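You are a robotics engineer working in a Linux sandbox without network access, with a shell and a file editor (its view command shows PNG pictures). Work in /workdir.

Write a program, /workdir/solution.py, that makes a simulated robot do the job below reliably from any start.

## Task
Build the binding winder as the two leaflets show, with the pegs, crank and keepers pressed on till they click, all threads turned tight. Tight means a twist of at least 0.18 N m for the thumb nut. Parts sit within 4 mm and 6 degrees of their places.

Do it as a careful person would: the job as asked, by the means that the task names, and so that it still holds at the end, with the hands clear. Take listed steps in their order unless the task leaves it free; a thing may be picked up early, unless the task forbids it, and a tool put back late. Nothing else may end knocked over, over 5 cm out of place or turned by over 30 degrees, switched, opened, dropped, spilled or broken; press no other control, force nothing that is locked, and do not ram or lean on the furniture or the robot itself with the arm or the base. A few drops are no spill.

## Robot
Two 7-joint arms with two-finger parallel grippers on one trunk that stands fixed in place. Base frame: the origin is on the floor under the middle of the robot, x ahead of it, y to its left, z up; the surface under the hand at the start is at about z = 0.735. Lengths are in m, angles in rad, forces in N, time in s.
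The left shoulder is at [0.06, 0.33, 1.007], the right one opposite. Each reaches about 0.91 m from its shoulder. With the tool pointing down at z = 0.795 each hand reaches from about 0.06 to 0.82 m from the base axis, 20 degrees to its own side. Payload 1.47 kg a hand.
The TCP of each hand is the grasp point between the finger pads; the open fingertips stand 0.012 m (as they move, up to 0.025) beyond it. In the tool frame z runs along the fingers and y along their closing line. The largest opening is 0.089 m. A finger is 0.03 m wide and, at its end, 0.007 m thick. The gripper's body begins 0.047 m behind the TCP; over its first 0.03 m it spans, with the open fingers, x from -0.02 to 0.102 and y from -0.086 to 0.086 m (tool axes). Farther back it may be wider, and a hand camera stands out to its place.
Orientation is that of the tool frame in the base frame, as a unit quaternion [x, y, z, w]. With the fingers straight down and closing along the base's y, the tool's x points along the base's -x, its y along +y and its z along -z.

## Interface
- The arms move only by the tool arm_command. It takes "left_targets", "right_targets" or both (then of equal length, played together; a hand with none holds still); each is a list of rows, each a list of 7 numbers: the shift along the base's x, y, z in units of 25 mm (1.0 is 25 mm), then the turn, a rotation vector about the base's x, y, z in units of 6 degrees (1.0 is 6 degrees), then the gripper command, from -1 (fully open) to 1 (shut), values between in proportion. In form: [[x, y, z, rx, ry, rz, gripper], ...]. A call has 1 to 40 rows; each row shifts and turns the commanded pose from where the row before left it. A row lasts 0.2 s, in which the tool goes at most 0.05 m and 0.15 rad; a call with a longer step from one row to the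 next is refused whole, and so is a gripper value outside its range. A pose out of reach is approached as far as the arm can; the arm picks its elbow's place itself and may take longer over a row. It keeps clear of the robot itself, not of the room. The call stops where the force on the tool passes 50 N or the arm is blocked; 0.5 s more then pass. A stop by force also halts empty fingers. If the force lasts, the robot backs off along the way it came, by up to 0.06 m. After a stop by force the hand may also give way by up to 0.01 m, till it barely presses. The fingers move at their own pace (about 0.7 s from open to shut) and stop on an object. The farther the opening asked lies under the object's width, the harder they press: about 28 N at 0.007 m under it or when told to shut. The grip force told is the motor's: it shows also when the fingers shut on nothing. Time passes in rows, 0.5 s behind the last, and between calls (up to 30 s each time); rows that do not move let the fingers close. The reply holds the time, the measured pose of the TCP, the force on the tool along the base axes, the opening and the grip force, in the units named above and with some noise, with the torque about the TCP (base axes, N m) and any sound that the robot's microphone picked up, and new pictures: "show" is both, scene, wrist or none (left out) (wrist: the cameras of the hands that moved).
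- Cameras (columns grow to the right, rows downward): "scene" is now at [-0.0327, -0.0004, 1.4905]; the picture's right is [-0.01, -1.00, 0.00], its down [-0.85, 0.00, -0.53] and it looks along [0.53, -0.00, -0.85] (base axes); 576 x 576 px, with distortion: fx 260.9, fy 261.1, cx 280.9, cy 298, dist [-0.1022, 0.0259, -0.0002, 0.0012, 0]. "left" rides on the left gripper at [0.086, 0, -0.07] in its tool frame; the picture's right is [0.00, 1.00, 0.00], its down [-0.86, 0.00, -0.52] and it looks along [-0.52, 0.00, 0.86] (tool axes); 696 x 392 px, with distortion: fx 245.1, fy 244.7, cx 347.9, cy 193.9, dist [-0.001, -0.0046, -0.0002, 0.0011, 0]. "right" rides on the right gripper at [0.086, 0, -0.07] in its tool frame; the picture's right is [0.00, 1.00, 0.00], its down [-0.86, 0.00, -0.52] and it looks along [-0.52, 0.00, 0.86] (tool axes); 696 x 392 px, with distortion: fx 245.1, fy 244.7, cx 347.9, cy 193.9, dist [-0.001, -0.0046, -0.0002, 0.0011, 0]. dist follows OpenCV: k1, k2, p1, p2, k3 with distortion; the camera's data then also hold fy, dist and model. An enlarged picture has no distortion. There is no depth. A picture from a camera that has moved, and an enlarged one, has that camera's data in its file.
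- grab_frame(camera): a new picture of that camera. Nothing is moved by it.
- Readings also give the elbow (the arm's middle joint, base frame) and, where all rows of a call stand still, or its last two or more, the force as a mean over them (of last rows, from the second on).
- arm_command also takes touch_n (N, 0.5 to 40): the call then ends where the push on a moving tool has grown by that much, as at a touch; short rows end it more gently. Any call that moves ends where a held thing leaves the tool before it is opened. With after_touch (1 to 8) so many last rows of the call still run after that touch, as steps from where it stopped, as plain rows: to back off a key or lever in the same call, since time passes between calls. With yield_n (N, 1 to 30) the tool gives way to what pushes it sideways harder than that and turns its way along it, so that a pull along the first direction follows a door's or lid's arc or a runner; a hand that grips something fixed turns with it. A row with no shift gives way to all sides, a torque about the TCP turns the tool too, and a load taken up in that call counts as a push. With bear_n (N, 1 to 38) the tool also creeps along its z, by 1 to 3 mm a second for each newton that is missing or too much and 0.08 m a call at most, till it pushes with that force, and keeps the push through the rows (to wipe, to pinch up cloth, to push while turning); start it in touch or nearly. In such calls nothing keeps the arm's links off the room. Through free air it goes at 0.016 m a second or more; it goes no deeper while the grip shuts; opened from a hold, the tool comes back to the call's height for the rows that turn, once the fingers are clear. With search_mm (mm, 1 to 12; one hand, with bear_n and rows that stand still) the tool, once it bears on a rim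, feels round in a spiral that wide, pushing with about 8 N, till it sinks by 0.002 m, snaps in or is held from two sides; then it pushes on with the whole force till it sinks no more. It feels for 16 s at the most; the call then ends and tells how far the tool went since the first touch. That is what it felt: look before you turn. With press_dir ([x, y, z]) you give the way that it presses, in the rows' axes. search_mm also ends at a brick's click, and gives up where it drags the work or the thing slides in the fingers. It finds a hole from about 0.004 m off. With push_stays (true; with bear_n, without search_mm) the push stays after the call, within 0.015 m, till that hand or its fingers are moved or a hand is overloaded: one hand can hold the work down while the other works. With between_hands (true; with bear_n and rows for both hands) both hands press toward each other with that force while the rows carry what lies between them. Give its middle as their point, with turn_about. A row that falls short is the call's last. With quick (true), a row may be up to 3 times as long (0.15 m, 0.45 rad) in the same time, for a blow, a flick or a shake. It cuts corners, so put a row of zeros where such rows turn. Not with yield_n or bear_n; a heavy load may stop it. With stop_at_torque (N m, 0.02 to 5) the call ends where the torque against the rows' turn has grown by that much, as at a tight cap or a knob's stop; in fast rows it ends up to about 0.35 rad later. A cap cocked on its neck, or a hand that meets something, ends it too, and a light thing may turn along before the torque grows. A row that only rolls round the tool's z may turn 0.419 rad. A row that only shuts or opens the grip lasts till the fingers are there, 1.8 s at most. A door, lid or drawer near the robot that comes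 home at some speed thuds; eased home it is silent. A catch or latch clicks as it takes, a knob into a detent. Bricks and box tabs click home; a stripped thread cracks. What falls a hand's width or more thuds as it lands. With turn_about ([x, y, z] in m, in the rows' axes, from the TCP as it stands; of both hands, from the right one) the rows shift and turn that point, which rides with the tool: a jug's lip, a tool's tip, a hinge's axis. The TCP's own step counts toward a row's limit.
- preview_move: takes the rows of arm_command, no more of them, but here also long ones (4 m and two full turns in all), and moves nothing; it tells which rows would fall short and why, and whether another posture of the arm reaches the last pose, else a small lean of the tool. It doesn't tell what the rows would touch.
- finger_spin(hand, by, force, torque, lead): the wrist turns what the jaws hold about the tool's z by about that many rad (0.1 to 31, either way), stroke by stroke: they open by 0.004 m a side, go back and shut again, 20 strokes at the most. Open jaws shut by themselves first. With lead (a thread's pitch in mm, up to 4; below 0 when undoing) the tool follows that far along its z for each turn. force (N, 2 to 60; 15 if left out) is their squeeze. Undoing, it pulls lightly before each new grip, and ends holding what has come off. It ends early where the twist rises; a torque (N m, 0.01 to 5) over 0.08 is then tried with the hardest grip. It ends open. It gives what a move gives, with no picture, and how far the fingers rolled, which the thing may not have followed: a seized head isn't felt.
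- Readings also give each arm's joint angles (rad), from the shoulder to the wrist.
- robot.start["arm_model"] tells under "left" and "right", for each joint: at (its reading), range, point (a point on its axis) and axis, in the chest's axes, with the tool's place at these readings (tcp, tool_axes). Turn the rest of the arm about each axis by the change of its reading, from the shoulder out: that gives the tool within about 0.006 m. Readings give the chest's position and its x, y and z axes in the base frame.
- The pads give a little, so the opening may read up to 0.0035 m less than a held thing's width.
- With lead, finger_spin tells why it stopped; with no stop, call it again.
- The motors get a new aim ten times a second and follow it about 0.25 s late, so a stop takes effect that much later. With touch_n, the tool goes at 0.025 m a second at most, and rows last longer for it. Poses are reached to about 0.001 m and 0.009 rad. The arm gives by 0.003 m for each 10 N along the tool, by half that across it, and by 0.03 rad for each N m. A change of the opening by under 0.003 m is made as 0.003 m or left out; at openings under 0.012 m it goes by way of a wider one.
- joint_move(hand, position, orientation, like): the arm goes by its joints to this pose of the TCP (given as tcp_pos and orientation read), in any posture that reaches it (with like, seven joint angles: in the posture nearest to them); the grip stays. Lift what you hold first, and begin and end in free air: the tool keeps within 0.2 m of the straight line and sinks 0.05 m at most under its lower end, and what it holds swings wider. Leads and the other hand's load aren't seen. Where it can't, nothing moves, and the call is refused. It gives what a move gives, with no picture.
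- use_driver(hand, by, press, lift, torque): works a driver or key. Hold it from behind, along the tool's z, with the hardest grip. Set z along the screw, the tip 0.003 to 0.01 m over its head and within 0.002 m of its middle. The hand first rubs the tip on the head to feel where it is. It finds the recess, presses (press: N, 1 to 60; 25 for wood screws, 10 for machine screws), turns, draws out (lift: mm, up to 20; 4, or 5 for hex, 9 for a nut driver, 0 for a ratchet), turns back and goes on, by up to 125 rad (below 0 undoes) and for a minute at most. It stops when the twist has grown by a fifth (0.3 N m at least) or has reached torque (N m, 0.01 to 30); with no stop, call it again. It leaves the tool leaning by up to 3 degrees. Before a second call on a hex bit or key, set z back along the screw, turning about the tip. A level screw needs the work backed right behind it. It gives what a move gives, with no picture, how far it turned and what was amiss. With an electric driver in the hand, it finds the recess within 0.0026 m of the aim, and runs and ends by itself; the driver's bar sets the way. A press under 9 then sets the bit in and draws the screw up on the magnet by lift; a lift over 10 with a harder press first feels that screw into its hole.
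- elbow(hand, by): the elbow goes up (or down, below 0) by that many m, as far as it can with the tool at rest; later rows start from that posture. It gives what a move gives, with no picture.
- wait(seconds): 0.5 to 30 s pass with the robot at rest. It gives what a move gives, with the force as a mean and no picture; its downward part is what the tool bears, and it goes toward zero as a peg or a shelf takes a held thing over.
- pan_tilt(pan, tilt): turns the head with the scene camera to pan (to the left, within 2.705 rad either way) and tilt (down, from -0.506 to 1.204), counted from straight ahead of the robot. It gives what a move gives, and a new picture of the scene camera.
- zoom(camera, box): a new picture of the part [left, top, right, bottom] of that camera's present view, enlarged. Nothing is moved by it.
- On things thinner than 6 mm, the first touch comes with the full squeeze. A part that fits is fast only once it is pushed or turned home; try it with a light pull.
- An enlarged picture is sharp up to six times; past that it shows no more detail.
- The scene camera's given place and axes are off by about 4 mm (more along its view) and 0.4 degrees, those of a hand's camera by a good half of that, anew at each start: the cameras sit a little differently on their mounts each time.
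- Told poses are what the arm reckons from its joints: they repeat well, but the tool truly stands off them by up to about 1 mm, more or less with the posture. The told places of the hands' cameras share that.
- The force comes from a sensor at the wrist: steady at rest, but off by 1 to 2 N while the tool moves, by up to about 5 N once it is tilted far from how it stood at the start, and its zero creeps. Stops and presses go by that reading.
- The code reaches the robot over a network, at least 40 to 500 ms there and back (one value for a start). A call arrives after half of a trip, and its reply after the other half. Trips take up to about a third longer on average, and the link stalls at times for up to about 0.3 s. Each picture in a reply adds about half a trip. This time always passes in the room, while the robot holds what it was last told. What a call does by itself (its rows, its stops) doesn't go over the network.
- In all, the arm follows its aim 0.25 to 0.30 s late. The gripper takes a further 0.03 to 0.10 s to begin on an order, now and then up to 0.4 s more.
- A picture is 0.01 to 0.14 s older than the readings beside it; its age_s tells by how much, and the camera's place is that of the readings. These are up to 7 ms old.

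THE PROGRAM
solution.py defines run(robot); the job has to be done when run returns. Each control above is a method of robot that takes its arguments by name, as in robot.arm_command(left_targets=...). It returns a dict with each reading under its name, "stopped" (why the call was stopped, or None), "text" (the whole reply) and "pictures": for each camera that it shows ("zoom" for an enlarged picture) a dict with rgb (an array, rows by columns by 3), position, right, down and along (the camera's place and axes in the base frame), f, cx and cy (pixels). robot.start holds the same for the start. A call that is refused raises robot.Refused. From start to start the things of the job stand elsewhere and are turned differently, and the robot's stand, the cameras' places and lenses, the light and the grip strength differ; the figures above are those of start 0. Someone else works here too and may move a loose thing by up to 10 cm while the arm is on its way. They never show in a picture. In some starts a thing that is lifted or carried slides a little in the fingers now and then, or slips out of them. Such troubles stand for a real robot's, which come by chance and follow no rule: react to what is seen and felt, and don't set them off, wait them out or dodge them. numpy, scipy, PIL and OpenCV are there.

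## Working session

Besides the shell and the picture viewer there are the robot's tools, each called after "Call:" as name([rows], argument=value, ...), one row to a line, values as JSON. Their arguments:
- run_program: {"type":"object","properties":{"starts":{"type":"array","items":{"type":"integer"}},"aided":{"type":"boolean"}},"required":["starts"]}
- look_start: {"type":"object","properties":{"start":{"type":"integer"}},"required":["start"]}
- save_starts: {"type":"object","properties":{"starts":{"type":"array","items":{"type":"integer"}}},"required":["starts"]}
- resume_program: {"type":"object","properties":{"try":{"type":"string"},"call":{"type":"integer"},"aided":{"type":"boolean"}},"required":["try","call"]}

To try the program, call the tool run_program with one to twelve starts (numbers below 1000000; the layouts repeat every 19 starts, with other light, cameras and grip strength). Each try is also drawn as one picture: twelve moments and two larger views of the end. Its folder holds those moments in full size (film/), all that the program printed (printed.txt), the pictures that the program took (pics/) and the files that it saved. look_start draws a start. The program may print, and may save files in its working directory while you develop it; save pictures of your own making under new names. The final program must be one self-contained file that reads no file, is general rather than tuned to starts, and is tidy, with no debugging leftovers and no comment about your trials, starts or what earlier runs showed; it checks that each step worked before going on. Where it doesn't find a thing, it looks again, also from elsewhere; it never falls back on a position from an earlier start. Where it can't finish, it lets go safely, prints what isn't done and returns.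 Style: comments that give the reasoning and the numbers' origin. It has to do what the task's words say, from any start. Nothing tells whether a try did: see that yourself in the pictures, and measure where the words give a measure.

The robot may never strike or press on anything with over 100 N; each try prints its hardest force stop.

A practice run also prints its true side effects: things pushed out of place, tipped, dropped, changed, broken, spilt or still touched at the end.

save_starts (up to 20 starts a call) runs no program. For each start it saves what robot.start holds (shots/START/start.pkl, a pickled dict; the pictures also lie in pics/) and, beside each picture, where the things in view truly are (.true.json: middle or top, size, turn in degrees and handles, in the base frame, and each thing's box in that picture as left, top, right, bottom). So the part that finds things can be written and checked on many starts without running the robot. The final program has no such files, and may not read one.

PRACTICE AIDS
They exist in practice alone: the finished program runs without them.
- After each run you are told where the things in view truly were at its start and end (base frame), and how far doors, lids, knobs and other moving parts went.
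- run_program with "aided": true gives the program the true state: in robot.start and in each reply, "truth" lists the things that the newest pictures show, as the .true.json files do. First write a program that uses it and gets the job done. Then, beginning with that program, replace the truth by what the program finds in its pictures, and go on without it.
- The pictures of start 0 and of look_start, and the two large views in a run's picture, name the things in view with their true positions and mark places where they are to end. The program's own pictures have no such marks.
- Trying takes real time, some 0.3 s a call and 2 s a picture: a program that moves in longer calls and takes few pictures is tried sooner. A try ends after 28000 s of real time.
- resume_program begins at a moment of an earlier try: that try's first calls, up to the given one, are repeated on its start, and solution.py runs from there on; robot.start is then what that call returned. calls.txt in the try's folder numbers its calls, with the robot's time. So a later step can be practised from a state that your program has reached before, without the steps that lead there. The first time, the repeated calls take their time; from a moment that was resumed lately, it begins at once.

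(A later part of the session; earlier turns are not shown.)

```bash
cd /workdir; cat src/k_hands.py src/l_job.py
```

```text
# ---------------------------------------------------------------------------------------------
# Handling
# ---------------------------------------------------------------------------------------------

PRESSED = {"peg": 63, "crank": 17, "keeper": 20}    # parts that click home, and the height (mm) of their tops


class Handler(Lookout):
    """Takes parts, and puts them down or on."""

    def __init__(self, robot):
        super().__init__(robot)
        self.seats = {}         # for each part that stands in a seat, that seat
        self.held_width = 0

    def check_load(self, hand):
        if abs(hand.width - self.held_width) > 4 * MM:
            raise Setback(f"the {hand.load.kind} has slipped")

    def held_grip(self, hand):
        return Grips(hand.load.kind, [(inverse(hand.load.offset), self.held_width, 0, 0)], proven=True)

    def measure_stand(self, views, thing):
        """Measure a thing and what it stands in."""
        if thing.carrier is None:
            return self.measure_flat(views, thing)
        self.measure_stand(views, thing.carrier)
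        if not self.measure_standing(views, thing, self.seats[thing]):
            raise Setback(f"the {thing.kind} is not in its place")

    def views_of(self, hand, thing):
        """One view of the thing, and one of each thing under it."""
        return ([] if thing.carrier is None else self.views_of(hand, thing.carrier)) + [
            self.rig.look(hand.name, thing.corners, 0.012)]

    def plan(self, things, seat):
        """The best next transfer of any of these things, as (thing, reach to take, reach to leave)."""
        for care in (1, 0.4, 0):
            plans = []
            for thing in things:
                rooms = {name: self.room(hand, thing, care=care, parked=True) for name, hand in self.hands.items()}
                plan = plan_transfer(self.world, thing, seat, rooms, self.seats.get(thing))
                if plan:
                    plans.append((plan[0] + FAIR_COST * (plan[2].seat is None), thing, *plan[1:]))
            if plans:
                return min(plans, key=lambda plan: plan[0])[1:]
        raise Setback(f"no hand gets at the {seat.kind}")

    def take(self, thing, reach):
        """Pick a thing up.  False if it turns out to lie so that the planned grip will not do."""
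        hand = self.hands[reach.hand]
        self.go_to(hand, reach.q)
        hand.command([hand.row(opening=reach.opening)] * 2)
        planned = thing.T
        if thing.carrier:
            self.measure_stand(self.views_of(hand, thing), thing)
        else:
            self.find_again(hand, thing)
        grip = Grips(thing.kind, [(reach.grip, reach.width, 0, 0)], proven=True)
        site = Site(self.room(hand, thing, care=reach.care / 2), hand.name, grip, thing.T, True, reach.seat, hand.q)
        reach = distance(thing.kind, thing.T, planned) < 0.02 and site.best(0)
        if not reach or not hand.is_near(reach.path[0]):
            return False
        _, T, lifted = reach.path
        hand.asked = reach.opening
        hand.go(reach.path[0])
        hand.settle(shifted(T, -0.045 * T[:3, 2]))
        hand.move(shifted(T, -4 * MM * T[:3, 2]), 5 * MM, touch_n=6)
        if norm((hand.T - T)[:3, 3]) > 7 * MM:
            raise Setback(f"the fingers met something short of the {thing.kind}")
        hand.move(T, 1.5 * MM, touch_n=4)
        hand.set_opening(0)
        # The pads give, so a held part reads up to 3.5 mm less than its width.
        if not -4 * MM < hand.width - reach.width < 2.5 * MM:
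            raise Setback(f"the fingers did not close on the {thing.kind} as meant")
        thing.put(reach.part, hand)
        self.seats.pop(thing, None)
        hand.load, self.held_width = thing, hand.width
        hand.go(shifted(hand.T, (lifted - T)[:3, 3]), 12 * MM)
        self.check_load(hand)
        return True

    def release(self, hand, reach, carrier=None):
        """Open, and leave along the fingers."""
        thing, hand.load = hand.load, None
        thing.put(thing.T, carrier)
        hand.command([hand.row(opening=reach.opening)] * 2)
        hand.go(shifted(hand.T, -0.02 * hand.T[:3, 2]), 7 * MM)
        hand.go(shifted(hand.T, (0.02 - STAND_OFF) * hand.T[:3, 2]), rest=1)

    def reach_for(self, hand, T, seat=None, near=False):
        """How the hand brings what it holds to a pose, in the grip that it now has."""
        for care in (0.6, 0):
            room = self.room(hand, care=care, parked=True)
            reach = Site(room, hand.name, self.held_grip(hand), T, False, seat, hand.q if near else None).best(0)
            if reach and (not near or hand.is_near(reach.path[0])):
                return reach
        return None

    def set_down(self, hand, T=None):
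        """Lay what the hand holds on the board: at T, or else wherever that goes best."""
        thing = hand.load
        reach = T is not None and self.reach_for(hand, T)
        if not reach:
            reaches = filter(None, (self.reach_for(hand, T) for T in stopovers(self.world, thing, 6)))
            reach = min(reaches, key=lambda reach: reach.cost, default=None)
        if not reach:
            raise Setback(f"there is no place to put the {thing.kind} down")
        self.go_to(hand, reach.q)
        hand.command([hand.row()])
        self.check_load(hand)
        with contextlib.suppress(Setback):
            self.measure_load([self.view_load(hand)], hand)
        reach = self.reach_for(hand, reach.part, near=True) or reach
        hand.go(reach.path[0])
        hand.go(shifted(reach.path[1], 0.015 * UP), 15 * MM)
        hand.move(shifted(reach.path[1], -2 * MM * UP), 1.5 * MM, touch_n=3)
        self.release(hand, reach)
        thing.T = self.world.settled(thing.kind, levelled(thing.kind, thing.T)[0])

    def sight(self, hand, seat, reach):
        """Measure the held part and its seat in the same pictures, from two places that show past the part."""
        hover = reach.path[0]
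        outward = unit((carry(hover, CAMERA_MOUNT[:3, 3]) - reach.part[:3, 3]) * (1, 1, 0))
        entry = seat.T[:3, 3] + seat.axis * seat.travel
        stand, load = [], []
        for side in (-1, 1):
            hand.go(shifted(hover, 0.02 * UP - 0.025 * outward + side * 0.035 * np.cross(UP, outward)), rest=1)
            self.check_load(hand)
            stand += self.views_of(hand, seat.carrier) + [self.rig.look(hand.name, entry[None], 0.03)]
            load.append(self.view_load(hand))
        self.measure_load(load, hand)
        self.measure_stand(stand, seat.carrier)

    def lower(self, hand, home, axis, travel):
        """Go down to home, slowly where the part enters and where it comes to rest.  Returns what is left of the way."""
        left = (hand.T - home)[:3, 3] @ axis
        # A first touch is often just a chamfer nudging the part over, so a firmer one follows while it goes on.
        for touch in (4, 7, 7, 7):
            steps, before = [], left
            while left > -3 * MM:
                steps.append(1.2 * MM if left < 8 * MM or travel - 4 * MM < left < travel + 8 * MM else 5 * MM)
                left -= steps[-1]
            hand.command([hand.row(-axis * step) for step in steps[:40]] + [hand.row()] * (not steps), touch_n=touch)
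            left = (hand.T - home)[:3, 3] @ axis
            if left < 1.2 * MM or (touch > 4 and before - left < 1.2 * MM):
                break
        return left

    def insert(self, hand, seat, reach):
        """Put the held part on its seat and let go."""
        thing = hand.load
        self.go_to(hand, reach.q)
        self.sight(hand, seat, reach)
        reach = self.reach_for(hand, seat.T, seat, near=True)
        if not reach:
            raise Setback(f"the {thing.kind} cannot be put on as it is held")
        home, axis, travel = reach.path[1], seat.axis, seat.travel - reach.short
        hand.go(reach.path[0])
        hand.settle(shifted(home, axis * (travel + 5 * MM)))
        left = self.lower(hand, home, axis, travel)
        if left > travel - 3 * MM:
            hand.bear(10, -axis, 2, search_mm=4)
            left = (hand.T - home)[:3, 3] @ axis
            if 1.2 * MM < left < travel - 2 * MM:
                left = self.lower(hand, home, axis, travel)
        self.check_load(hand)
        if left > min(travel - 3 * MM, 12 * MM):
            hand.go(shifted(hand.T, axis * (travel + 0.02 - left)), 8 * MM)
            raise Setback(f"the {thing.kind} stuck {left / MM:.0f} mm short of its place")
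        self.release(hand, reach, seat.carrier)
        self.seats[thing] = seat
        rise = 5 * MM if thing.kind in PRESSED else max(0, left - 2 * MM)
        if not self.measure_standing(self.views_of(hand, thing)[-1:], thing, seat, rise):
            thing.put(thing.T)
            del self.seats[thing]
            raise Setback(f"the {thing.kind} did not stay in its place")

    def bring(self, seat):
        """Get a part of the seat's kind onto the seat, by way of stopovers if need be."""
        setbacks = 0
        for _ in range(16):
            try:
                hand = next((hand for hand in self.hands.values() if hand.load), None)
                if hand is None:
                    things = [thing for thing in self.world.all(seat.kind) if thing.carrier is None or thing.kind == "reel"]
                    if not things:
                        raise Setback(f"no {seat.kind} is to be seen")
                    thing, take, leave = self.plan(things, seat)
                    if not self.take(thing, take):
                        continue
                    hand = self.hands[take.hand]
                    if not leave.seat:
                        self.set_down(hand, leave.part)
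                        continue
                # A grip that has failed twice is given up for a new one.
                thing, reach = hand.load, self.reach_for(hand, seat.T, seat)
                if not reach or setbacks % 3 == 2:
                    self.set_down(hand)
                    setbacks += bool(reach)
                    continue
                self.insert(hand, seat, reach)
                self.stock.remove(seat.kind)
                return thing
            except Setback as setback:
                print(f"Trying again: {setback}")
                setbacks += 1
                if setbacks > 7:
                    break
                self.recover()
        raise GiveUp(f"the {seat.kind} could not be put in its place")

    def back_off(self):
        """Bring both hands up from the work; an empty one opens and leaves along its fingers."""
        for hand in self.hands.values():
            if hand.load and abs(hand.width - self.held_width) > 4 * MM and hand.width < 4 * MM:
                hand.load.put(hand.load.T)
                hand.load = None
            if hand.load:
                self.held_width = hand.width
                hand.move(shifted(hand.T, 0.04 * UP), 10 * MM)
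            elif hand.T[2, 3] < 0.95:
                if hand.asked < hand.width - 3 * MM:
                    hand.set_opening(min(hand.width + 10 * MM, FULL_OPENING))
                hand.move(shifted(hand.T, -0.06 * hand.T[:3, 2]), 10 * MM)

    def recover(self):
        for _ in range(3):
            with contextlib.suppress(Setback):
                self.back_off()
                return self.take_stock()
        raise GiveUp("the arms cannot get clear of the work")

    def pressing_stance(self, thing, tip):
        """The hand, tool pose and posture for bringing the shut fingertips to a point over the thing."""
        leans = [(0, np.eye(3))] + [(a / 8, rot(heading(way) * a * DEG)) for a in (10, 20) for way in np.arange(4) * np.pi / 2]
        candidates = [(cost, turned(tool_down(tip + UP * fingertip(0), yaw * DEG), lean, tip))
                      for cost, lean in leans for yaw in range(0, 360, 30)]
        stances = [(stance[0] + hand.is_at(PARKED[name]), hand, *stance[1:]) for name, hand in self.hands.items()
                   for stance in [self.room(hand, parked=True).stance(name, candidates, 0, 0.05)] if stance]
        if not stances:
            raise Setback(f"no hand gets at the {thing.kind} to press it")
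        return min(stances, key=lambda stance: stance[0])[1:]

    def press(self, thing):
        """Push a part home with the shut fingertips.  True once it has clicked."""
        seat, top = self.seats[thing], UP * PRESSED[thing.kind] * MM
        tip = carry(thing.T, top) + 7 * MM * UP
        hand, T, q = self.pressing_stance(thing, tip)
        hand.set_opening(0)
        self.go_to(hand, q)
        hand.command([hand.row()])
        self.measure_stand(self.views_of(hand, seat.carrier), seat.carrier)
        if not self.measure_standing(self.views_of(hand, thing)[-1:], thing, seat, 5 * MM):
            raise Setback(f"the {thing.kind} is not in its place")
        hand.settle(shifted(T, carry(thing.T, top) + 7 * MM * UP - tip))
        zero, clicks = hand.reading("force"), self.rig.clicks
        hand.move(shifted(hand.T, -16 * MM * UP), 1.5 * MM, touch_n=3)
        # A peg leans in its hole, and the axle under the crank in its own; the fingertips draw them upright.
        foot = {"peg": thing, "crank": thing.carrier}.get(thing.kind)
        lean = (carry(thing.T, top) - self.seats[foot].T[:3, 3]) * (1, 1, 0) if foot else np.zeros(3)
        line = hand.T[:3, 3] - lean
        hand.move(shifted(hand.T, -lean - UP * MM), 2 * MM, rest=2)
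        # Ten steps reach 40 N, over the 35 N that the stiffest fit takes; then the push sways to free a cocked part.
        for step in range(24):
            if self.rig.clicks == clicks:
                hand.push(-UP, line + heading(step) * 2 * MM * (step > 11), zero, 40)
        relief = give(hand.name, hand.q, hand.reading("force") - zero)
        hand.command([hand.row(relief[:3] / 2, relief[3:] / 2)] * 2)
        hand.go(shifted(hand.T, -0.05 * hand.T[:3, 2]), 12 * MM, rest=1)
        clicked = self.rig.clicks > clicks
        self.measure_standing(self.views_of(hand, thing)[-1:], thing, seat, 0 if clicked else 5 * MM)
        return clicked


# ---------------------------------------------------------------------------------------------
# The thumb nut.  The axle turns freely in the block, so one hand brakes it while the other screws.
# ---------------------------------------------------------------------------------------------

PITCH = 1.5 * MM
STROKE = 300 * DEG              # as much as the last joint gives, in whole flats of the twelve-sided nut
NUT_OPENING = 44 * MM
TIGHT = 0.28                    # N m: the 0.18 asked for, and half as much again for the sensor and for friction
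# The space that the screwing hand sweeps with fingers, knuckles and camera, from its TCP upward.
SWEPT = Shape([lathe(profile, sides=16) for profile in (
    [(33, -25), (38, 16)], [(42, 14), (56, 30), (74, 50), (74, 66)], [(98, 64), (112, 86), (60, 180)])], spacing=6 * MM)


class Builder(Handler):

    def nut_stances(self, axle, nut):
        """Which hand screws and which brakes, with the tool pose and the first posture of each."""
        foot, plans = self.seats[axle].T[:3, 3], []
        # The brake is the edge of the shut fingertips, laid on the lower disc's rim between the roll and the upper disc.
        brakes = []
        for way, slope, flip in itertools.product(np.arange(24) * 15 * DEG, (27, 30), (1, -1)):
            along = heading(way) * np.cos(slope * DEG) - UP * np.sin(slope * DEG)
            across = heading(way) * np.sin(slope * DEG) + UP * np.cos(slope * DEG)
            edge = foot + (37 + 4) * MM * UP - 39 * MM * heading(way)
            brakes.append((slope / 60, tool_pose(edge + 6.8 * MM * across - fingertip(0) * along, across * flip, along)))
        grip = foot + UP * ((THREAD_START + 3) * MM + fingertip(30 * MM))
        rolls = [(0, tool_down(grip, yaw * DEG)) for yaw in range(0, 360, 30)]
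        for worker in self.hands.values():
            screw = self.room(worker, axle, nut, parked=True).stance(worker.name, rolls, NUT_OPENING, 0.07)
            if not screw:
                continue
            q = np.r_[screw[2][:6], -2.7 * JOINT_SIGN[worker.name][6]]
            low = follow(worker.name, q, shifted(tool_at(worker.name, q), -0.08 * UP))
            if low is None:
                continue
            swept = [(SWEPT, pose(p=grip - 9 * MM * UP))]
            room = Room(self.world, [], (worker.name, low, NUT_OPENING), swept, 0.5)
            brake = room.stance(worker.other.name, brakes, 0, 0.06)
            if brake:
                plans.append((screw[0] + brake[0], worker, q, brake[1], brake[2]))
        if not plans:
            raise Setback("the hands cannot both get at the reel")
        return min(plans, key=lambda plan: plan[0])[1:]

    def grip_nut(self, worker, q, axle, nut):
        """Grip the nut from above and set the axle upright with it.  Returns the nut's height on the axle."""
        self.go_to(worker, q)
        worker.command([worker.row(opening=NUT_OPENING)] * 3)
        views = self.views_of(worker, nut)
        self.measure_stand(views, axle)
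        seated = Seat("nut", axle, at_mm(0, 0, SEATS["nut"]), 0)
        if not self.measure_standing(views, nut, seated, 9 * MM):
            raise Setback("the nut is not on its thread")
        height = nut.offset[2, 3]
        upright = tool_down(self.seats[axle].T[:3, 3] + UP * (height + 3 * MM + fingertip(30 * MM)),
                            yaw_of(worker.T) + np.pi)
        leaning = turned(upright, swing(UP, axle.T[:3, 2]), self.seats[axle].T[:3, 3])
        worker.settle(shifted(leaning, axle.T[:3, 2] * 0.03))
        worker.move(leaning, 4 * MM, touch_n=6)
        worker.set_opening(0)
        if not 0.027 < worker.width < 0.033:
            raise Setback("the fingers did not close on the nut")
        worker.move(upright, 2 * MM, rest=1)
        axle.T = nearest_twin(axle.kind, self.seats[axle].T, axle.T)
        return height

    def screw_nut(self, axle, nut):
        worker, q, braking, brake_q = self.nut_stances(axle, nut)
        brake, foot = worker.other, self.seats[axle].T[:3, 3]
        height = self.grip_nut(worker, q, axle, nut)
        braking = shifted(braking, self.seats[axle].T[:3, 3] - foot)
        brake.set_opening(0)
        brake.travel(brake_q, self.room(brake))
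        brake.settle(shifted(braking, -0.025 * braking[:3, 2]))
        brake.move(braking, 3 * MM, touch_n=5)
        if norm((brake.T - braking)[:3, 3]) > 3 * MM:
            raise Setback("the braking fingers met something")
        brake.command([brake.row()] * 3)
        # Tilted this far, the force sensor is off by some newtons.
        zero, sign = brake.reading("force")[2], JOINT_SIGN[worker.name][6]
        twist = lambda: float(worker.reading("torque")[2])

        def take_new_grip():
            """The brake is lifted while the fingers are open, or it would tip the axle."""
            brake.move(braking)
            back = sign * (worker.q[6] + 2.7 * sign) // (30 * DEG) * 30 * DEG
            worker.command([worker.row(opening=NUT_OPENING)] * 3 + worker.roll_rows(-back - 1e-3)
                           + [worker.row()] + [worker.row(opening=0)] * 2)
            if not 0.027 < worker.width < 0.033:
                raise Setback("the fingers have lost the nut")

        for _ in range(14):
            # Each stroke begins with a push of as much as the nut will sink in it.
            sink = np.clip(height - SEATS["nut"] * MM, 0, PITCH * STROKE / (2 * np.pi))
            height -= sink
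            slack = twist()
            brake.bear(max(1, 6 + zero), -UP, 4, push_stays=True)
            # The nut runs at 0.025 N m, and the light brake holds about 0.15.
            stopped = worker.command([worker.row(-UP * sink)] + worker.roll_rows(STROKE), stop_at_torque=0.07)["stopped"]
            take_new_grip()
            if stopped or not sink:
                slack = twist()
                for force in (14, 22):
                    brake.bear(force + zero, -UP, 6, push_stays=True)
                    for _ in range(7):
                        worker.command(worker.roll_rows(0.1) + [worker.row()] * 2)
                        if twist() - slack > TIGHT:
                            brake.move(braking)
                            worker.command([worker.row(opening=NUT_OPENING)] * 3)
                            worker.go(shifted(worker.T, 0.08 * UP))
                            brake.go(shifted(braking, -0.06 * braking[:3, 2]))
                            return
                    if twist() - slack < 0.1:
                        break
                take_new_grip()
        raise Setback("the nut does not come tight")

    # -----------------------------------------------------------------------------------------
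    # The job
    # -----------------------------------------------------------------------------------------

    def persist(self, step, *arguments):
        for _ in range(4):
            try:
                return step(*arguments)
            except Setback as setback:
                print(f"Trying again: {setback}")
                self.recover()
        raise GiveUp("a step failed four times")

    def click_home(self, seat):
        clicks = self.rig.clicks
        thing = self.bring(seat)
        if self.rig.clicks == clicks and not any(self.persist(self.press, thing) for _ in range(3)):
            print(f"The {thing.kind} was not heard to click.")
        return thing

    def merge(self, axle, thing):
        """From here on the thing is a part of the reel."""
        axle.T = axle.T @ spin(yaw_of(thing.offset))
        axle.kind = "reel" if thing.kind == "crank" else "axle+" + thing.kind
        self.world.things.remove(thing)

    def load_reel(self):
        axle = self.bring(Seat("axle", self.world.all("block")[0], at_mm(0, 0, 4), 22))
        for kind, drop in (("roll", 12), ("disc", 6)):
            self.merge(axle, self.bring(Seat(kind, axle, at_mm(0, 0, SEATS[kind]), 134 - SEATS[kind], drop)))
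        nut = self.bring(Seat("nut", axle, at_mm(0, 0, THREAD_START), 134 - THREAD_START, 3))
        self.persist(self.screw_nut, axle, nut)
        self.merge(axle, nut)
        self.merge(axle, self.click_home(Seat("crank", axle, at_mm(0, 0, SEATS["crank"]), 134 - SEATS["crank"], 6)))
        self.stock.append("reel")

    def build_stand(self):
        base = self.world.all("base")[0]
        for x in (-22, 22):
            self.click_home(Seat("peg", base, at_mm(x, -52, 6), 16, 6))
        uprights = [self.bring(Seat("upright", base, at_mm(x, 25, 6), 16, 3)) for x in (-45, 45)]
        if "reel" in self.stock:
            self.bring(Seat("reel", base, pose(np.c_[-UP, EY, EX], np.array([-60, 25, 82]) * MM), 32))
        for upright in uprights:
            self.click_home(Seat("keeper", upright, at_mm(0, 0, 83), 9, 2))


def run(robot):
    builder = Builder(robot)
    try:
        builder.set_up()
        builder.load_reel()
        builder.build_stand()
        print("The binding winder is built.")
    except GiveUp as reason:
        print(f"Not finished: {reason}.")
    for hand in builder.hands.values():
        builder.park(hand)
```

```bash
cd /workdir; cat src/h_grips.py; cat src/z_dev.py
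```

```text
# ---------------------------------------------------------------------------------------------
# Grips
# ---------------------------------------------------------------------------------------------

def patch(xs, ys, zs):
    """Points a millimetre apart in a box."""
    return np.stack(np.meshgrid(*[np.arange(low, high + 0.5) for low, high in (xs, ys, zs)]), -1).reshape(-1, 3) * MM


ON_AXIS = (0, 0)
# How a part can be pinched: the closing line, the width (mm), and where the pads can bear, midway between them.
PINCHES = {
    "axle": [(EY, 10, patch(ON_AXIS, ON_AXIS, (100, 132)))],
    "roll": [(EY, 56, patch(ON_AXIS, ON_AXIS, (1, 31)))],
    "disc": [(EY, 25, patch(ON_AXIS, ON_AXIS, (6, 13)))],
    "nut": [(heading(15 * DEG), 30, patch(ON_AXIS, ON_AXIS, (1, 12)))],
    "crank": [(EX, 57, patch((17.5, 17.5), ON_AXIS, (1, 13))), (EY, 22, patch(ON_AXIS, ON_AXIS, (1, 16))),
              (UP, 17, patch((-7, 7), (-7, 7), (8.5, 8.5)))],
    "peg": [(EY, 12, patch(ON_AXIS, ON_AXIS, (20, 49))), (EY, 12, patch(ON_AXIS, ON_AXIS, (2, 16))),
            (UP, 63, patch((-1, 1), (-1, 1), (31.5, 31.5)))],
    "upright": [(EY, 44, patch((-10, 10), ON_AXIS, (40, 92))), (EX, 20, patch(ON_AXIS, (-22, 22), (40, 92)))],
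    "keeper": [(EY, 44, patch((-8, 8), ON_AXIS, (11, 19))), (EX, 20, patch(ON_AXIS, (-20, 20), (11, 19)))],
    "reel": [(EY, 22, patch(ON_AXIS, ON_AXIS, (121, 136))),
             (UP, 42, np.vstack([circle(0, 0, 53, r, 72) for r in range(17, 45, 3)]) * MM)],
}
PAD_HALF_WIDTH, PAD_LENGTH = 14.5 * MM, 36 * MM
STAND_OFF = 0.08                # the hand comes in and leaves along its fingers, over this length


class Grips:
    """Ways to hold a kind of part, as (tool's pose in the part, width, cost, key shared by grips turned alike)."""

    def __init__(self, kind, grips, proven=False):
        self.kind, self.proven = kind, proven
        self.poses, self.widths, self.costs, self.keys = (np.array(column) for column in zip(*grips))
        self.tested = {}

    def clears(self, g, opening):
        """Whether the fingers get round the part at this opening, and close with only the pads touching it."""
        if not self.proven and (g, opening) not in self.tested:
            skin = carry(inverse(self.poses[g]), SHAPES[self.kind].skin) - UP * MM
            self.tested[g, opening] = gripper(self.widths[g] + 3 * MM).gap(skin, MM) > 0.4 * MM and all(
                gripper(opening).gap(skin + UP * back * MM, MM) > 0.4 * MM for back in (0, 12, 25, 45))
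        return self.proven or self.tested[g, opening]

    def lowest(self, poses):
        """Height of the gripper's lowest corner, for each grip and each of the part's poses."""
        heights = self.poses[:, :3, 3] @ poses[:, 2, :3].T + poses[:, 2, 3]
        for key in np.unique(self.keys):
            alike = self.keys == key
            hull = gripper(self.widths[alike][0])
            heights[alike] += (hull.corners @ self.poses[alike][0, :3, :3].T @ poses[:, 2, :3].T
                               - hull.corner_margins[:, None]).min(0)
        return heights


@functools.lru_cache(maxsize=None)
def grips_for(kind):
    """All grips: from every 15 degrees round the closing line, at several depths and sideways shifts."""
    grips, keys = [], itertools.count()
    for closing, width, points in PINCHES[kind]:
        first = EX if closing is UP else -UP
        for angle, flip in itertools.product(np.arange(24) * 15 * DEG, (1,) if kind in ROUND else (1, -1)):
            R, key = tool_pose((0, 0, 0), closing * flip, rot(closing * angle) @ first)[:3, :3], next(keys)
            local = points @ R
            start = np.array([local[:, 0].mean(), local[0, 1], local[:, 2].min()])
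            for shift, depth in itertools.product((0, -6, 6, -11, 11), (3, 4.5, 6, 7.5, 9, 11, 14, 18, 23, 29)):
                tip = start + np.array([shift, 0, depth]) * MM
                across, behind = local[:, 0] - tip[0], tip[2] - local[:, 2]
                held = (np.abs(across) < PAD_HALF_WIDTH) & (behind > 0) & (behind < PAD_LENGTH)
                if held.sum() < 5 or behind[held].max() < 2.5 * MM:
                    continue
                # A hold is good if it is spread out, lies in the middle of the pads and is not just at their tips.
                spread = np.sqrt(12 * (across[held].var() + behind[held].var()))
                cost = 8 * MM / spread + 0.6 * (across[held].mean() / PAD_HALF_WIDTH) ** 2 + 2 * MM / behind[held].max()
                grips.append((pose(R, R @ (tip - UP * fingertip(width * MM))), width * MM, cost, key))
    return Grips(kind, grips)


def equivalents(kind, T, taking, seated):
    """The poses that are as good as T.  A round part's two ends are told apart when it is taken."""
    spins = [spin(a * 15 * DEG) for a in range(24 if kind in ROUND or (seated and kind == "crank") else 1)]
    twins = TWINS.get(kind, []) if taking or kind not in ROUND else []
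    return [T @ twin @ S for twin in [np.eye(4), *twins] for S in spins]


# ---------------------------------------------------------------------------------------------
# Planning how a part gets from one place to another
# ---------------------------------------------------------------------------------------------

FAIR_COST = 6.0                 # easy transfers cost under 3; over this the arm is strained or the room is tight


class Seat:
    """A part's place on its carrier.  It goes on along the carrier's z, touching over the last travel mm;
    it may be let go up to drop mm short, where the fingers have no room to go on."""

    def __init__(self, kind, carrier, offset, travel, drop=0):
        self.kind, self.carrier, self.offset, self.travel, self.drop = kind, carrier, offset, travel * MM, drop * MM

    @property
    def T(self):
        return self.carrier.T @ self.offset

    @property
    def axis(self):
        return self.carrier.T[:3, 2]


class Reach:
    """How a hand gets to a part's place: the tool's poses on the way, and the posture to begin in."""

    def __init__(self, site, g, v, opening, path, q, cost):
        self.hand, self.seat, self.grip, self.width = site.hand, site.seat, site.grips.poses[g], site.grips.widths[g]
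        self.part, self.short, self.care = site.poses[v], site.shorts[v], site.room.care
        self.opening, self.path, self.q, self.cost = opening, path, q, cost


class Site:
    """A place where one hand takes a part or leaves it, and which of the grips can be used there."""

    def __init__(self, room, hand, grips, T, taking, seat=None, near=None):
        self.room, self.hand, self.grips, self.taking, self.seat, self.near = room, hand, grips, taking, seat, near
        self.rise = seat.axis * (seat.travel + 0.035) if seat else UP * 0.06
        poses = equivalents(grips.kind, T, taking, seat is not None)
        shorts = [0, seat.drop] if seat and seat.drop and not taking else [0]
        self.poses = np.array([shifted(P, unit(self.rise) * short) for short in shorts for P in poses])
        self.shorts = np.repeat(shorts, len(poses))
        self.rough = self.rough_costs(min(BOARD_Z, carry(T, SHAPES[grips.kind].corners)[:, 2].min()))
        self.found, self.out_of_reach = {}, set()

    def rough_costs(self, floor):
        """For every grip and pose: best with the fingers down, the camera looking down and the wrist well in reach."""
        tools = self.poses[None] @ self.grips.poses[:, None]
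        tilt = np.arccos(np.clip(-tools[..., 2, 2], -1, 1))
        sight = np.arccos(np.clip(-tools[..., 2, :3] @ unit(UP * 0.02 - CAMERA_MOUNT[:3, 3]), -1, 1))
        stretch = np.linalg.norm(tools[..., :3, 3] - WRIST[2] * tools[..., :3, 2] - SHOULDER[self.hand], axis=-1)
        costs = 0.4 * tilt ** 2 + 3 * np.maximum(0, sight - 55 * DEG) ** 2 + 40 * np.maximum(0, stretch - 0.55) ** 2 \
            + 40 * np.maximum(0, 0.3 - stretch) ** 2 + 40 * self.shorts
        if self.seat:
            # Seen from straight behind, a part hides its own leading end.
            costs += 10 * np.maximum(0, 20 * DEG - sight) ** 2
        if self.near is not None:
            turn = np.einsum("...ij,ij", tools[..., :3, :3], tool_at(self.hand, self.near)[:3, :3])
            costs += 3 * (3 - turn)
        return np.where((tilt < 97 * DEG) & (stretch < 0.71) & (self.grips.lowest(self.poses) > floor + self.room.care * MM), costs, np.inf)

    def reach(self, g, v):
        room, grips = self.room, self.grips
        T, width = self.poses[v] @ grips.poses[g], grips.widths[g]
        floor = room.floor_gap(gripper(width), T)
        if floor < (0.1 + 0.9 * room.care) * MM or (grips.keys[g], v) in self.out_of_reach:
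            return None
        way_in = [shifted(T, -T[:3, 2] * back) for back in (0, 0.02, 0.045, STAND_OFF)]
        way_up = [shifted(T, self.rise * share) for share in (0.2, 0.5, 1)]
        for spare, penalty in ((16 * MM, 0), (7 * MM, 0.5)):
            opening = min(width + spare, FULL_OPENING)
            gap = room.way_gap([(gripper(opening), P) for P in way_in] + [(gripper(width), P) for P in way_up])
            if gap > 0 and grips.clears(g, opening):
                break
        else:
            return None
        path = [way_in[-1], T, way_up[-1]] if self.taking else [way_up[-1], T, way_in[-1]]
        posture = room.posture(self.hand, path, self.near)
        if posture is None:
            self.out_of_reach.add((grips.keys[g], v))
            return None
        cost = self.rough[g, v] + penalty + 4 * MM / gap - 0.4 + 0.5 * MM / floor + 0.6 * posture[1]
        return Reach(self, g, v, opening, path, posture[0], cost)

    def best(self, g):
        """The best reach with this grip, or None."""
        if g not in self.found:
            order = [v for v in np.argsort(self.rough[g]) if np.isfinite(self.rough[g, v])]
            # Neighbouring turns are much alike: after the very best, every third is looked at first.
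            order = order[:2] + order[2::3] + order[3::3] + order[4::3]
            reaches = itertools.islice(filter(None, (self.reach(g, v) for v in order)), 6)
            self.found[g] = min(reaches, key=lambda reach: reach.cost, default=None)
        return self.found[g]


def best_pair(take, leave, limit=np.inf, patience=30):
    """The cheapest grip that serves at both sites, as (cost, reach to take, reach to leave); None if none is under the limit."""
    grips, best, tried = take.grips, None, dict.fromkeys(take.grips.keys, 0)
    bounds = grips.costs + take.rough.min(1) + leave.rough.min(1)
    for g in np.argsort(bounds):
        if bounds[g] >= limit or not patience:
            break
        if tried[grips.keys[g]] < 3 and grips.clears(g, min(grips.widths[g] + 16 * MM, FULL_OPENING)) \
                and take.best(g) and leave.best(g):
            patience -= 1
            tried[grips.keys[g]] += 1
            cost = grips.costs[g] + take.best(g).cost + leave.best(g).cost
            if cost < limit:
                best, limit = (cost, take.best(g), leave.best(g)), cost
    return best


def free_spots(world, thing, count):
    """Places on the board with room for the thing, well apart, the roomiest near the middle first."""
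    grid = carry(world.board, patch((-33, 33), (-12, 12), (0.9, 0.9)) * 10)
    others = np.vstack([carry(other.T, other.shape.skin[::5]) for other in world.things if other is not thing]
                       + [carry(T, along_edges(solid.edges, 0.02)[0]) for solid, T in world.leaflets])
    room = cKDTree(others[:, :2]).query(grid[:, :2])[0] - thing.shape.radius
    edge = (np.array([0.38, 0.17]) - np.abs(carry(inverse(world.board), grid)[:, :2])).min(1) - thing.shape.radius
    merit = np.where((room > 0.015) & (edge > 0), np.minimum(room, 0.07) - 0.15 * np.linalg.norm(
        grid[:, :2] - (0.42, 0), axis=1), -np.inf)
    spots = []
    while len(spots) < count and np.isfinite(merit.max()):
        spots.append(grid[merit.argmax()])
        merit[np.linalg.norm(grid - spots[-1], axis=1) < 0.1] = -np.inf
    return spots


def stopovers(world, thing, spots=4):
    """Poses in which a part can be set down on its way."""
    shape, kind = thing.shape, thing.kind
    # Where it can, a part is set down the way up in which it is to go on; a peg or the axle would topple.
    ups = {"peg": RESTS["peg"][:1], "axle": RESTS["axle"][1:], "crank": RESTS["crank"][:3], "reel": RESTS["reel"][:1],
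           "upright": RESTS["upright"][:2], "keeper": RESTS["keeper"]}.get(kind, RESTS[kind][:1])
    for spot, up in itertools.product(free_spots(world, thing, spots), ups):
        for yaw in range(0, 1 if kind in ROUND and up[2] > 0.99 else 360, 45):
            R = rot(UP * yaw * DEG) @ swing(up, UP)
            middle = R @ shape.centre
            yield pose(R, spot - (middle[0], middle[1], (shape.corners @ R[2]).min()))


def plan_transfer(world, thing, seat, rooms, origin=None):
    """How to take the thing next and where to leave it: on its seat if that goes well, or else at a stopover.

    rooms holds each hand's Room; origin is the seat that the thing is taken out of.
    """
    grips = grips_for(thing.kind)
    takes = {hand: Site(rooms[hand], hand, grips, thing.T, True, origin) for hand in HANDS}
    seats = {hand: Site(rooms[hand], hand, grips, seat.T, False, seat) for hand in HANDS}

    def cheapest(sites, targets, limit, patience):
        best = None
        for hand in HANDS:
            best = best_pair(sites[hand], targets[hand], best[0] if best else limit, patience) or best
        return best

    best = cheapest(takes, seats, np.inf, 30)
    if best and best[0] < FAIR_COST:
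        return best
    # A stopover counts by the dearer of its two legs, and has to be clearly better.
    limit, blind = best[0] - 1 if best else np.inf, []
    for T in stopovers(world, thing):
        first = cheapest(takes, {hand: Site(rooms[hand], hand, grips, T, False) for hand in HANDS}, limit, 3)
        if first:
            second = cheapest({hand: Site(rooms[hand], hand, grips, T, True) for hand in HANDS}, seats, limit, 3)
            if second:
                best, limit = first, max(first[0], second[0])
                if limit < FAIR_COST - 1:
                    break
            else:
                blind.append(first)
    # With no way in two legs, any stopover that turns the part over is a step forward.
    turning = [leg for leg in blind if angle_between(leg[2].part[2, :3], leg[1].part[2, :3]) > 30 * DEG]
    return best or min(turning or blind, key=lambda leg: leg[0], default=None)


# ============================ DEVELOPMENT LOGGING (not in the final program) ============================
import pickle, time, traceback, copy, os
_LOG = open("log.txt", "w"); _T0 = time.time(); _S = {"n": 0, "t": 0, "truth": {}, "rec": []}
_NAME = {'base': 'winder base', 'upright': 'forked upright', 'axle': 'reel axle', 'roll': 'binding roll', 'disc': 'reel disc', 'keeper': 'fork keeper',
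         'peg': 'guide peg', 'nut': 'thumb nut', 'crank': 'red crank', 'block': 'spindle rest block'}
_STD = ('time_s', 'left_', 'right_', 'chest', 'head pan', 'left joints', 'right joints')
np.set_printoptions(precision=1, suppress=True, linewidth=200)
def _log(*a): print(f"{_S['n']:4d} {_S['t']:6.1f}", *a, file=_LOG, flush=True)
_print = print
def print(*a, **k):
    _print(*a, **k)
    if 'file' not in k: _log('PRINT', *a)
_call = Rig.call
def _rig_call(self, control, **a):
    try: r = _call(self, control, **a)
    except self.robot.Refused as e:
        _S['n'] += 1; _log('REFUSED', control, str(e)[:300], self.readings.get(a.get('hand', '') + '_joint angles'), [round(x, 3) for x in a.get('like', [])]); raise
    _S['n'] += 1; _S['t'] = r.get('time_s', _S['t'])
    if 'truth' in r and r.get('pictures'): _S['truth'] = r['truth']
    extra = [l for l in r['text'].split('\n') if l and not l.startswith(_STD)]
    if control in ('arm_command', 'joint_move'):
        h = a.get('hand') or ('left' if 'left_targets' in a else 'right'); rows = a.get(h + '_targets', [])
        opts = {k: v for k, v in a.items() if k in ('touch_n', 'bear_n', 'search_mm', 'stop_at_torque')}
        _log('   .', control[0], h[0], len(rows), opts or '', np.array(r[h + '_tcp_pos']) * 1000, 'F', r[h + '_force'], 'Tz', r[h + '_torque'][2], 'w', round(r[h + '_grip_width'] * 1000, 1),
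             *(['dq', round(float(np.abs(np.array(r[h + '_joint angles']) - a['like']).max()), 2)] if 'like' in a else []), *extra)
    elif [l for l in extra if 'heard' in l or 'sound' in l]: _log('   .', control, *extra)
    return r
Rig.call = _rig_call
_zoom = Rig.zoom
def _rig_zoom(self, *a):
    v = _zoom(self, *a); v.call = _S['z'] = _S.get('z', 0) + 1; return v
Rig.zoom = _rig_zoom
_inframe = View.in_frame
def _in_frame(self, T):
    v = _inframe(self, T); v.call = getattr(self, 'call', None); return v
View.in_frame = _in_frame
def _pack(v):
    return dict(camera=v.camera, T=v.T, f=v.f, centre=v.centre, call=getattr(v, 'call', None), screens=[(s.corners, T) for s, T in v.screens],
                png=None if getattr(v, 'call', None) else cv2.imencode('.png', v.rgb)[1])
def _snap(w): return dict(board=w.board, leaflets=[(s.corners, T) for s, T in w.leaflets], things=[(t.kind, t.T, t.carrier is not None) for t in w.things])
def _truth(thing):
    L = [t for t in (_S['truth'] or []) if t['name'] == _NAME.get(thing.kind.split('+')[0].replace('reel', 'axle'))]
    if not L: return ''
    m = thing.middle if thing.kind in _NAME else carry(thing.T, (0, 0, 0.067))
    t = min(L, key=lambda t: norm(t['centre'] - m))
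    return f"| truth off {(m - t['centre']) * 1000} tilt {angle_between(thing.T[:3, 2], UP) / DEG:.1f}/{t['tilt']} yaw {yaw_of(thing.T) / DEG:.1f}/{t['yaw']}"
_fit = fit
def fit(*a, **k):
    r = _fit(*a, **k); _S.setdefault('fits', []).append(r); return r
def _share(T):
    F = _S.pop('fits', [])
    return max([s for P, s in F if norm((P - T)[:3, 3]) < 1e-6] or [-max([s for _, s in F] or [0])])
def _watch(name, thing_of, views_of):
    inner = getattr(Lookout, name)
    def outer(self, *a):
        thing = thing_of(*a); before, off = thing.T.copy(), thing.offset.copy(); _S['fits'] = []; t0 = time.time(); ok = 'raised'
        rec = dict(name=name, n=_S['n'], kind=thing.kind, before=before, offset=off, world=_snap(self.world), index=self.world.things.index(thing), views=[_pack(v) for v in views_of(*a)], truth=_S['truth'])
        if name == 'measure_standing': rec['seat'] = (a[2].T, a[2].carrier.T, a[3:] )
        if name == 'measure_load': rec['width'] = a[1].width
        try:
            ok = inner(self, *a); return ok
        finally:
            P = thing.offset if name == 'measure_load' else thing.T
            d = inverse(off) @ thing.offset; rec.update(after=P.copy(), ok=ok); _S['rec'].append(rec)
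            mv = (carry(thing.offset, thing.shape.centre) - carry(off, thing.shape.centre)) if name == 'measure_load' else thing.middle - carry(before, thing.shape.centre)
            sh = max([s for _, s in _S['fits']] or [0]) if name == 'refind' else _share(P)
            seat = f"seat off {carry(inverse(a[2].T), thing.T[:3, 3]) * 1000}" if name == 'measure_standing' else ''
            _log(f" M{len(_S['rec']) - 1}", name, thing.kind, '' if ok is None else ok, f"share {sh:.2f} moved {mv * 1000} turn {rotvec(d[:3, :3]) / DEG} {seat} {time.time() - t0:.0f}s", _truth(thing))
    setattr(Lookout, name, outer)
_watch('refind', lambda v, t: t, lambda v, t: [v])
_watch('measure_flat', lambda v, t: t, lambda v, t: v)
_watch('measure_standing', lambda v, t, *r: t, lambda v, *r: v)
_watch('measure_load', lambda v, h: h.load, lambda v, h: v)
def _describe(r):
    T = r.path[1]; return f"{r.hand[0]} w{r.width * 1000:.0f} tilt{angle_between(T[:3, 2], -UP) / DEG:.0f} az{np.arctan2(T[1, 2], T[0, 2]) / DEG:.0f} c{r.cost:.1f} short{r.short * 1000:.0f} open{r.opening * 1000:.0f} care{r.care}"
_plan = Handler.plan
def _h_plan(self, things, seat):
    t0 = time.time(); _S['rec'].append(dict(name='plan', n=_S['n'], kind=seat.kind, world=_snap(self.world))); r = _plan(self, things, seat)
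    _log(f"PLAN M{len(_S['rec']) - 1}", seat.kind, _describe(r[1]), '->', _describe(r[2]), 'seat' if r[2].seat else 'stopover', f"{time.time() - t0:.0f}s real {time.time() - _T0:.0f}"); return r
Handler.plan = _h_plan
def _announce(cls, name):
    inner = getattr(cls, name)
    def outer(self, *a):
        _log(name.upper(), *[x.kind for x in a if hasattr(x, 'kind')]); r = inner(self, *a)
        if name == 'take_stock':
            for t in self.world.things: _log('     ', t.kind, t.middle * 1000, _truth(t))
        if name.startswith('calibrate'): _log('     ', {k: (C[:3, 3] * 1000, rotvec(C[:3, :3]) / DEG * 10) for k, C in self.rig.corrections.items()})
        return r
    setattr(cls, name, outer)
for _c, _n in ((Lookout, 'take_stock'), (Lookout, 'calibrate_hand'), (Lookout, 'calibrate_head'), (Handler, 'take'), (Handler, 'set_down'), (Handler, 'insert'), (Handler, 'press'), (Builder, 'screw_nut')): _announce(_c, _n)
_run = run
def run(robot):
    if DEV == 'stand': Builder.load_reel = lambda self: None
    if DEV == 'reel': Builder.build_stand = lambda self: None
    try: _run(robot)
    except BaseException:
        _log(traceback.format_exc()); _print(traceback.format_exc()[-400:])
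    finally:
        _log('END real', round(time.time() - _T0)); pickle.dump(_S['rec'], open('rec.pkl', 'wb'))
```

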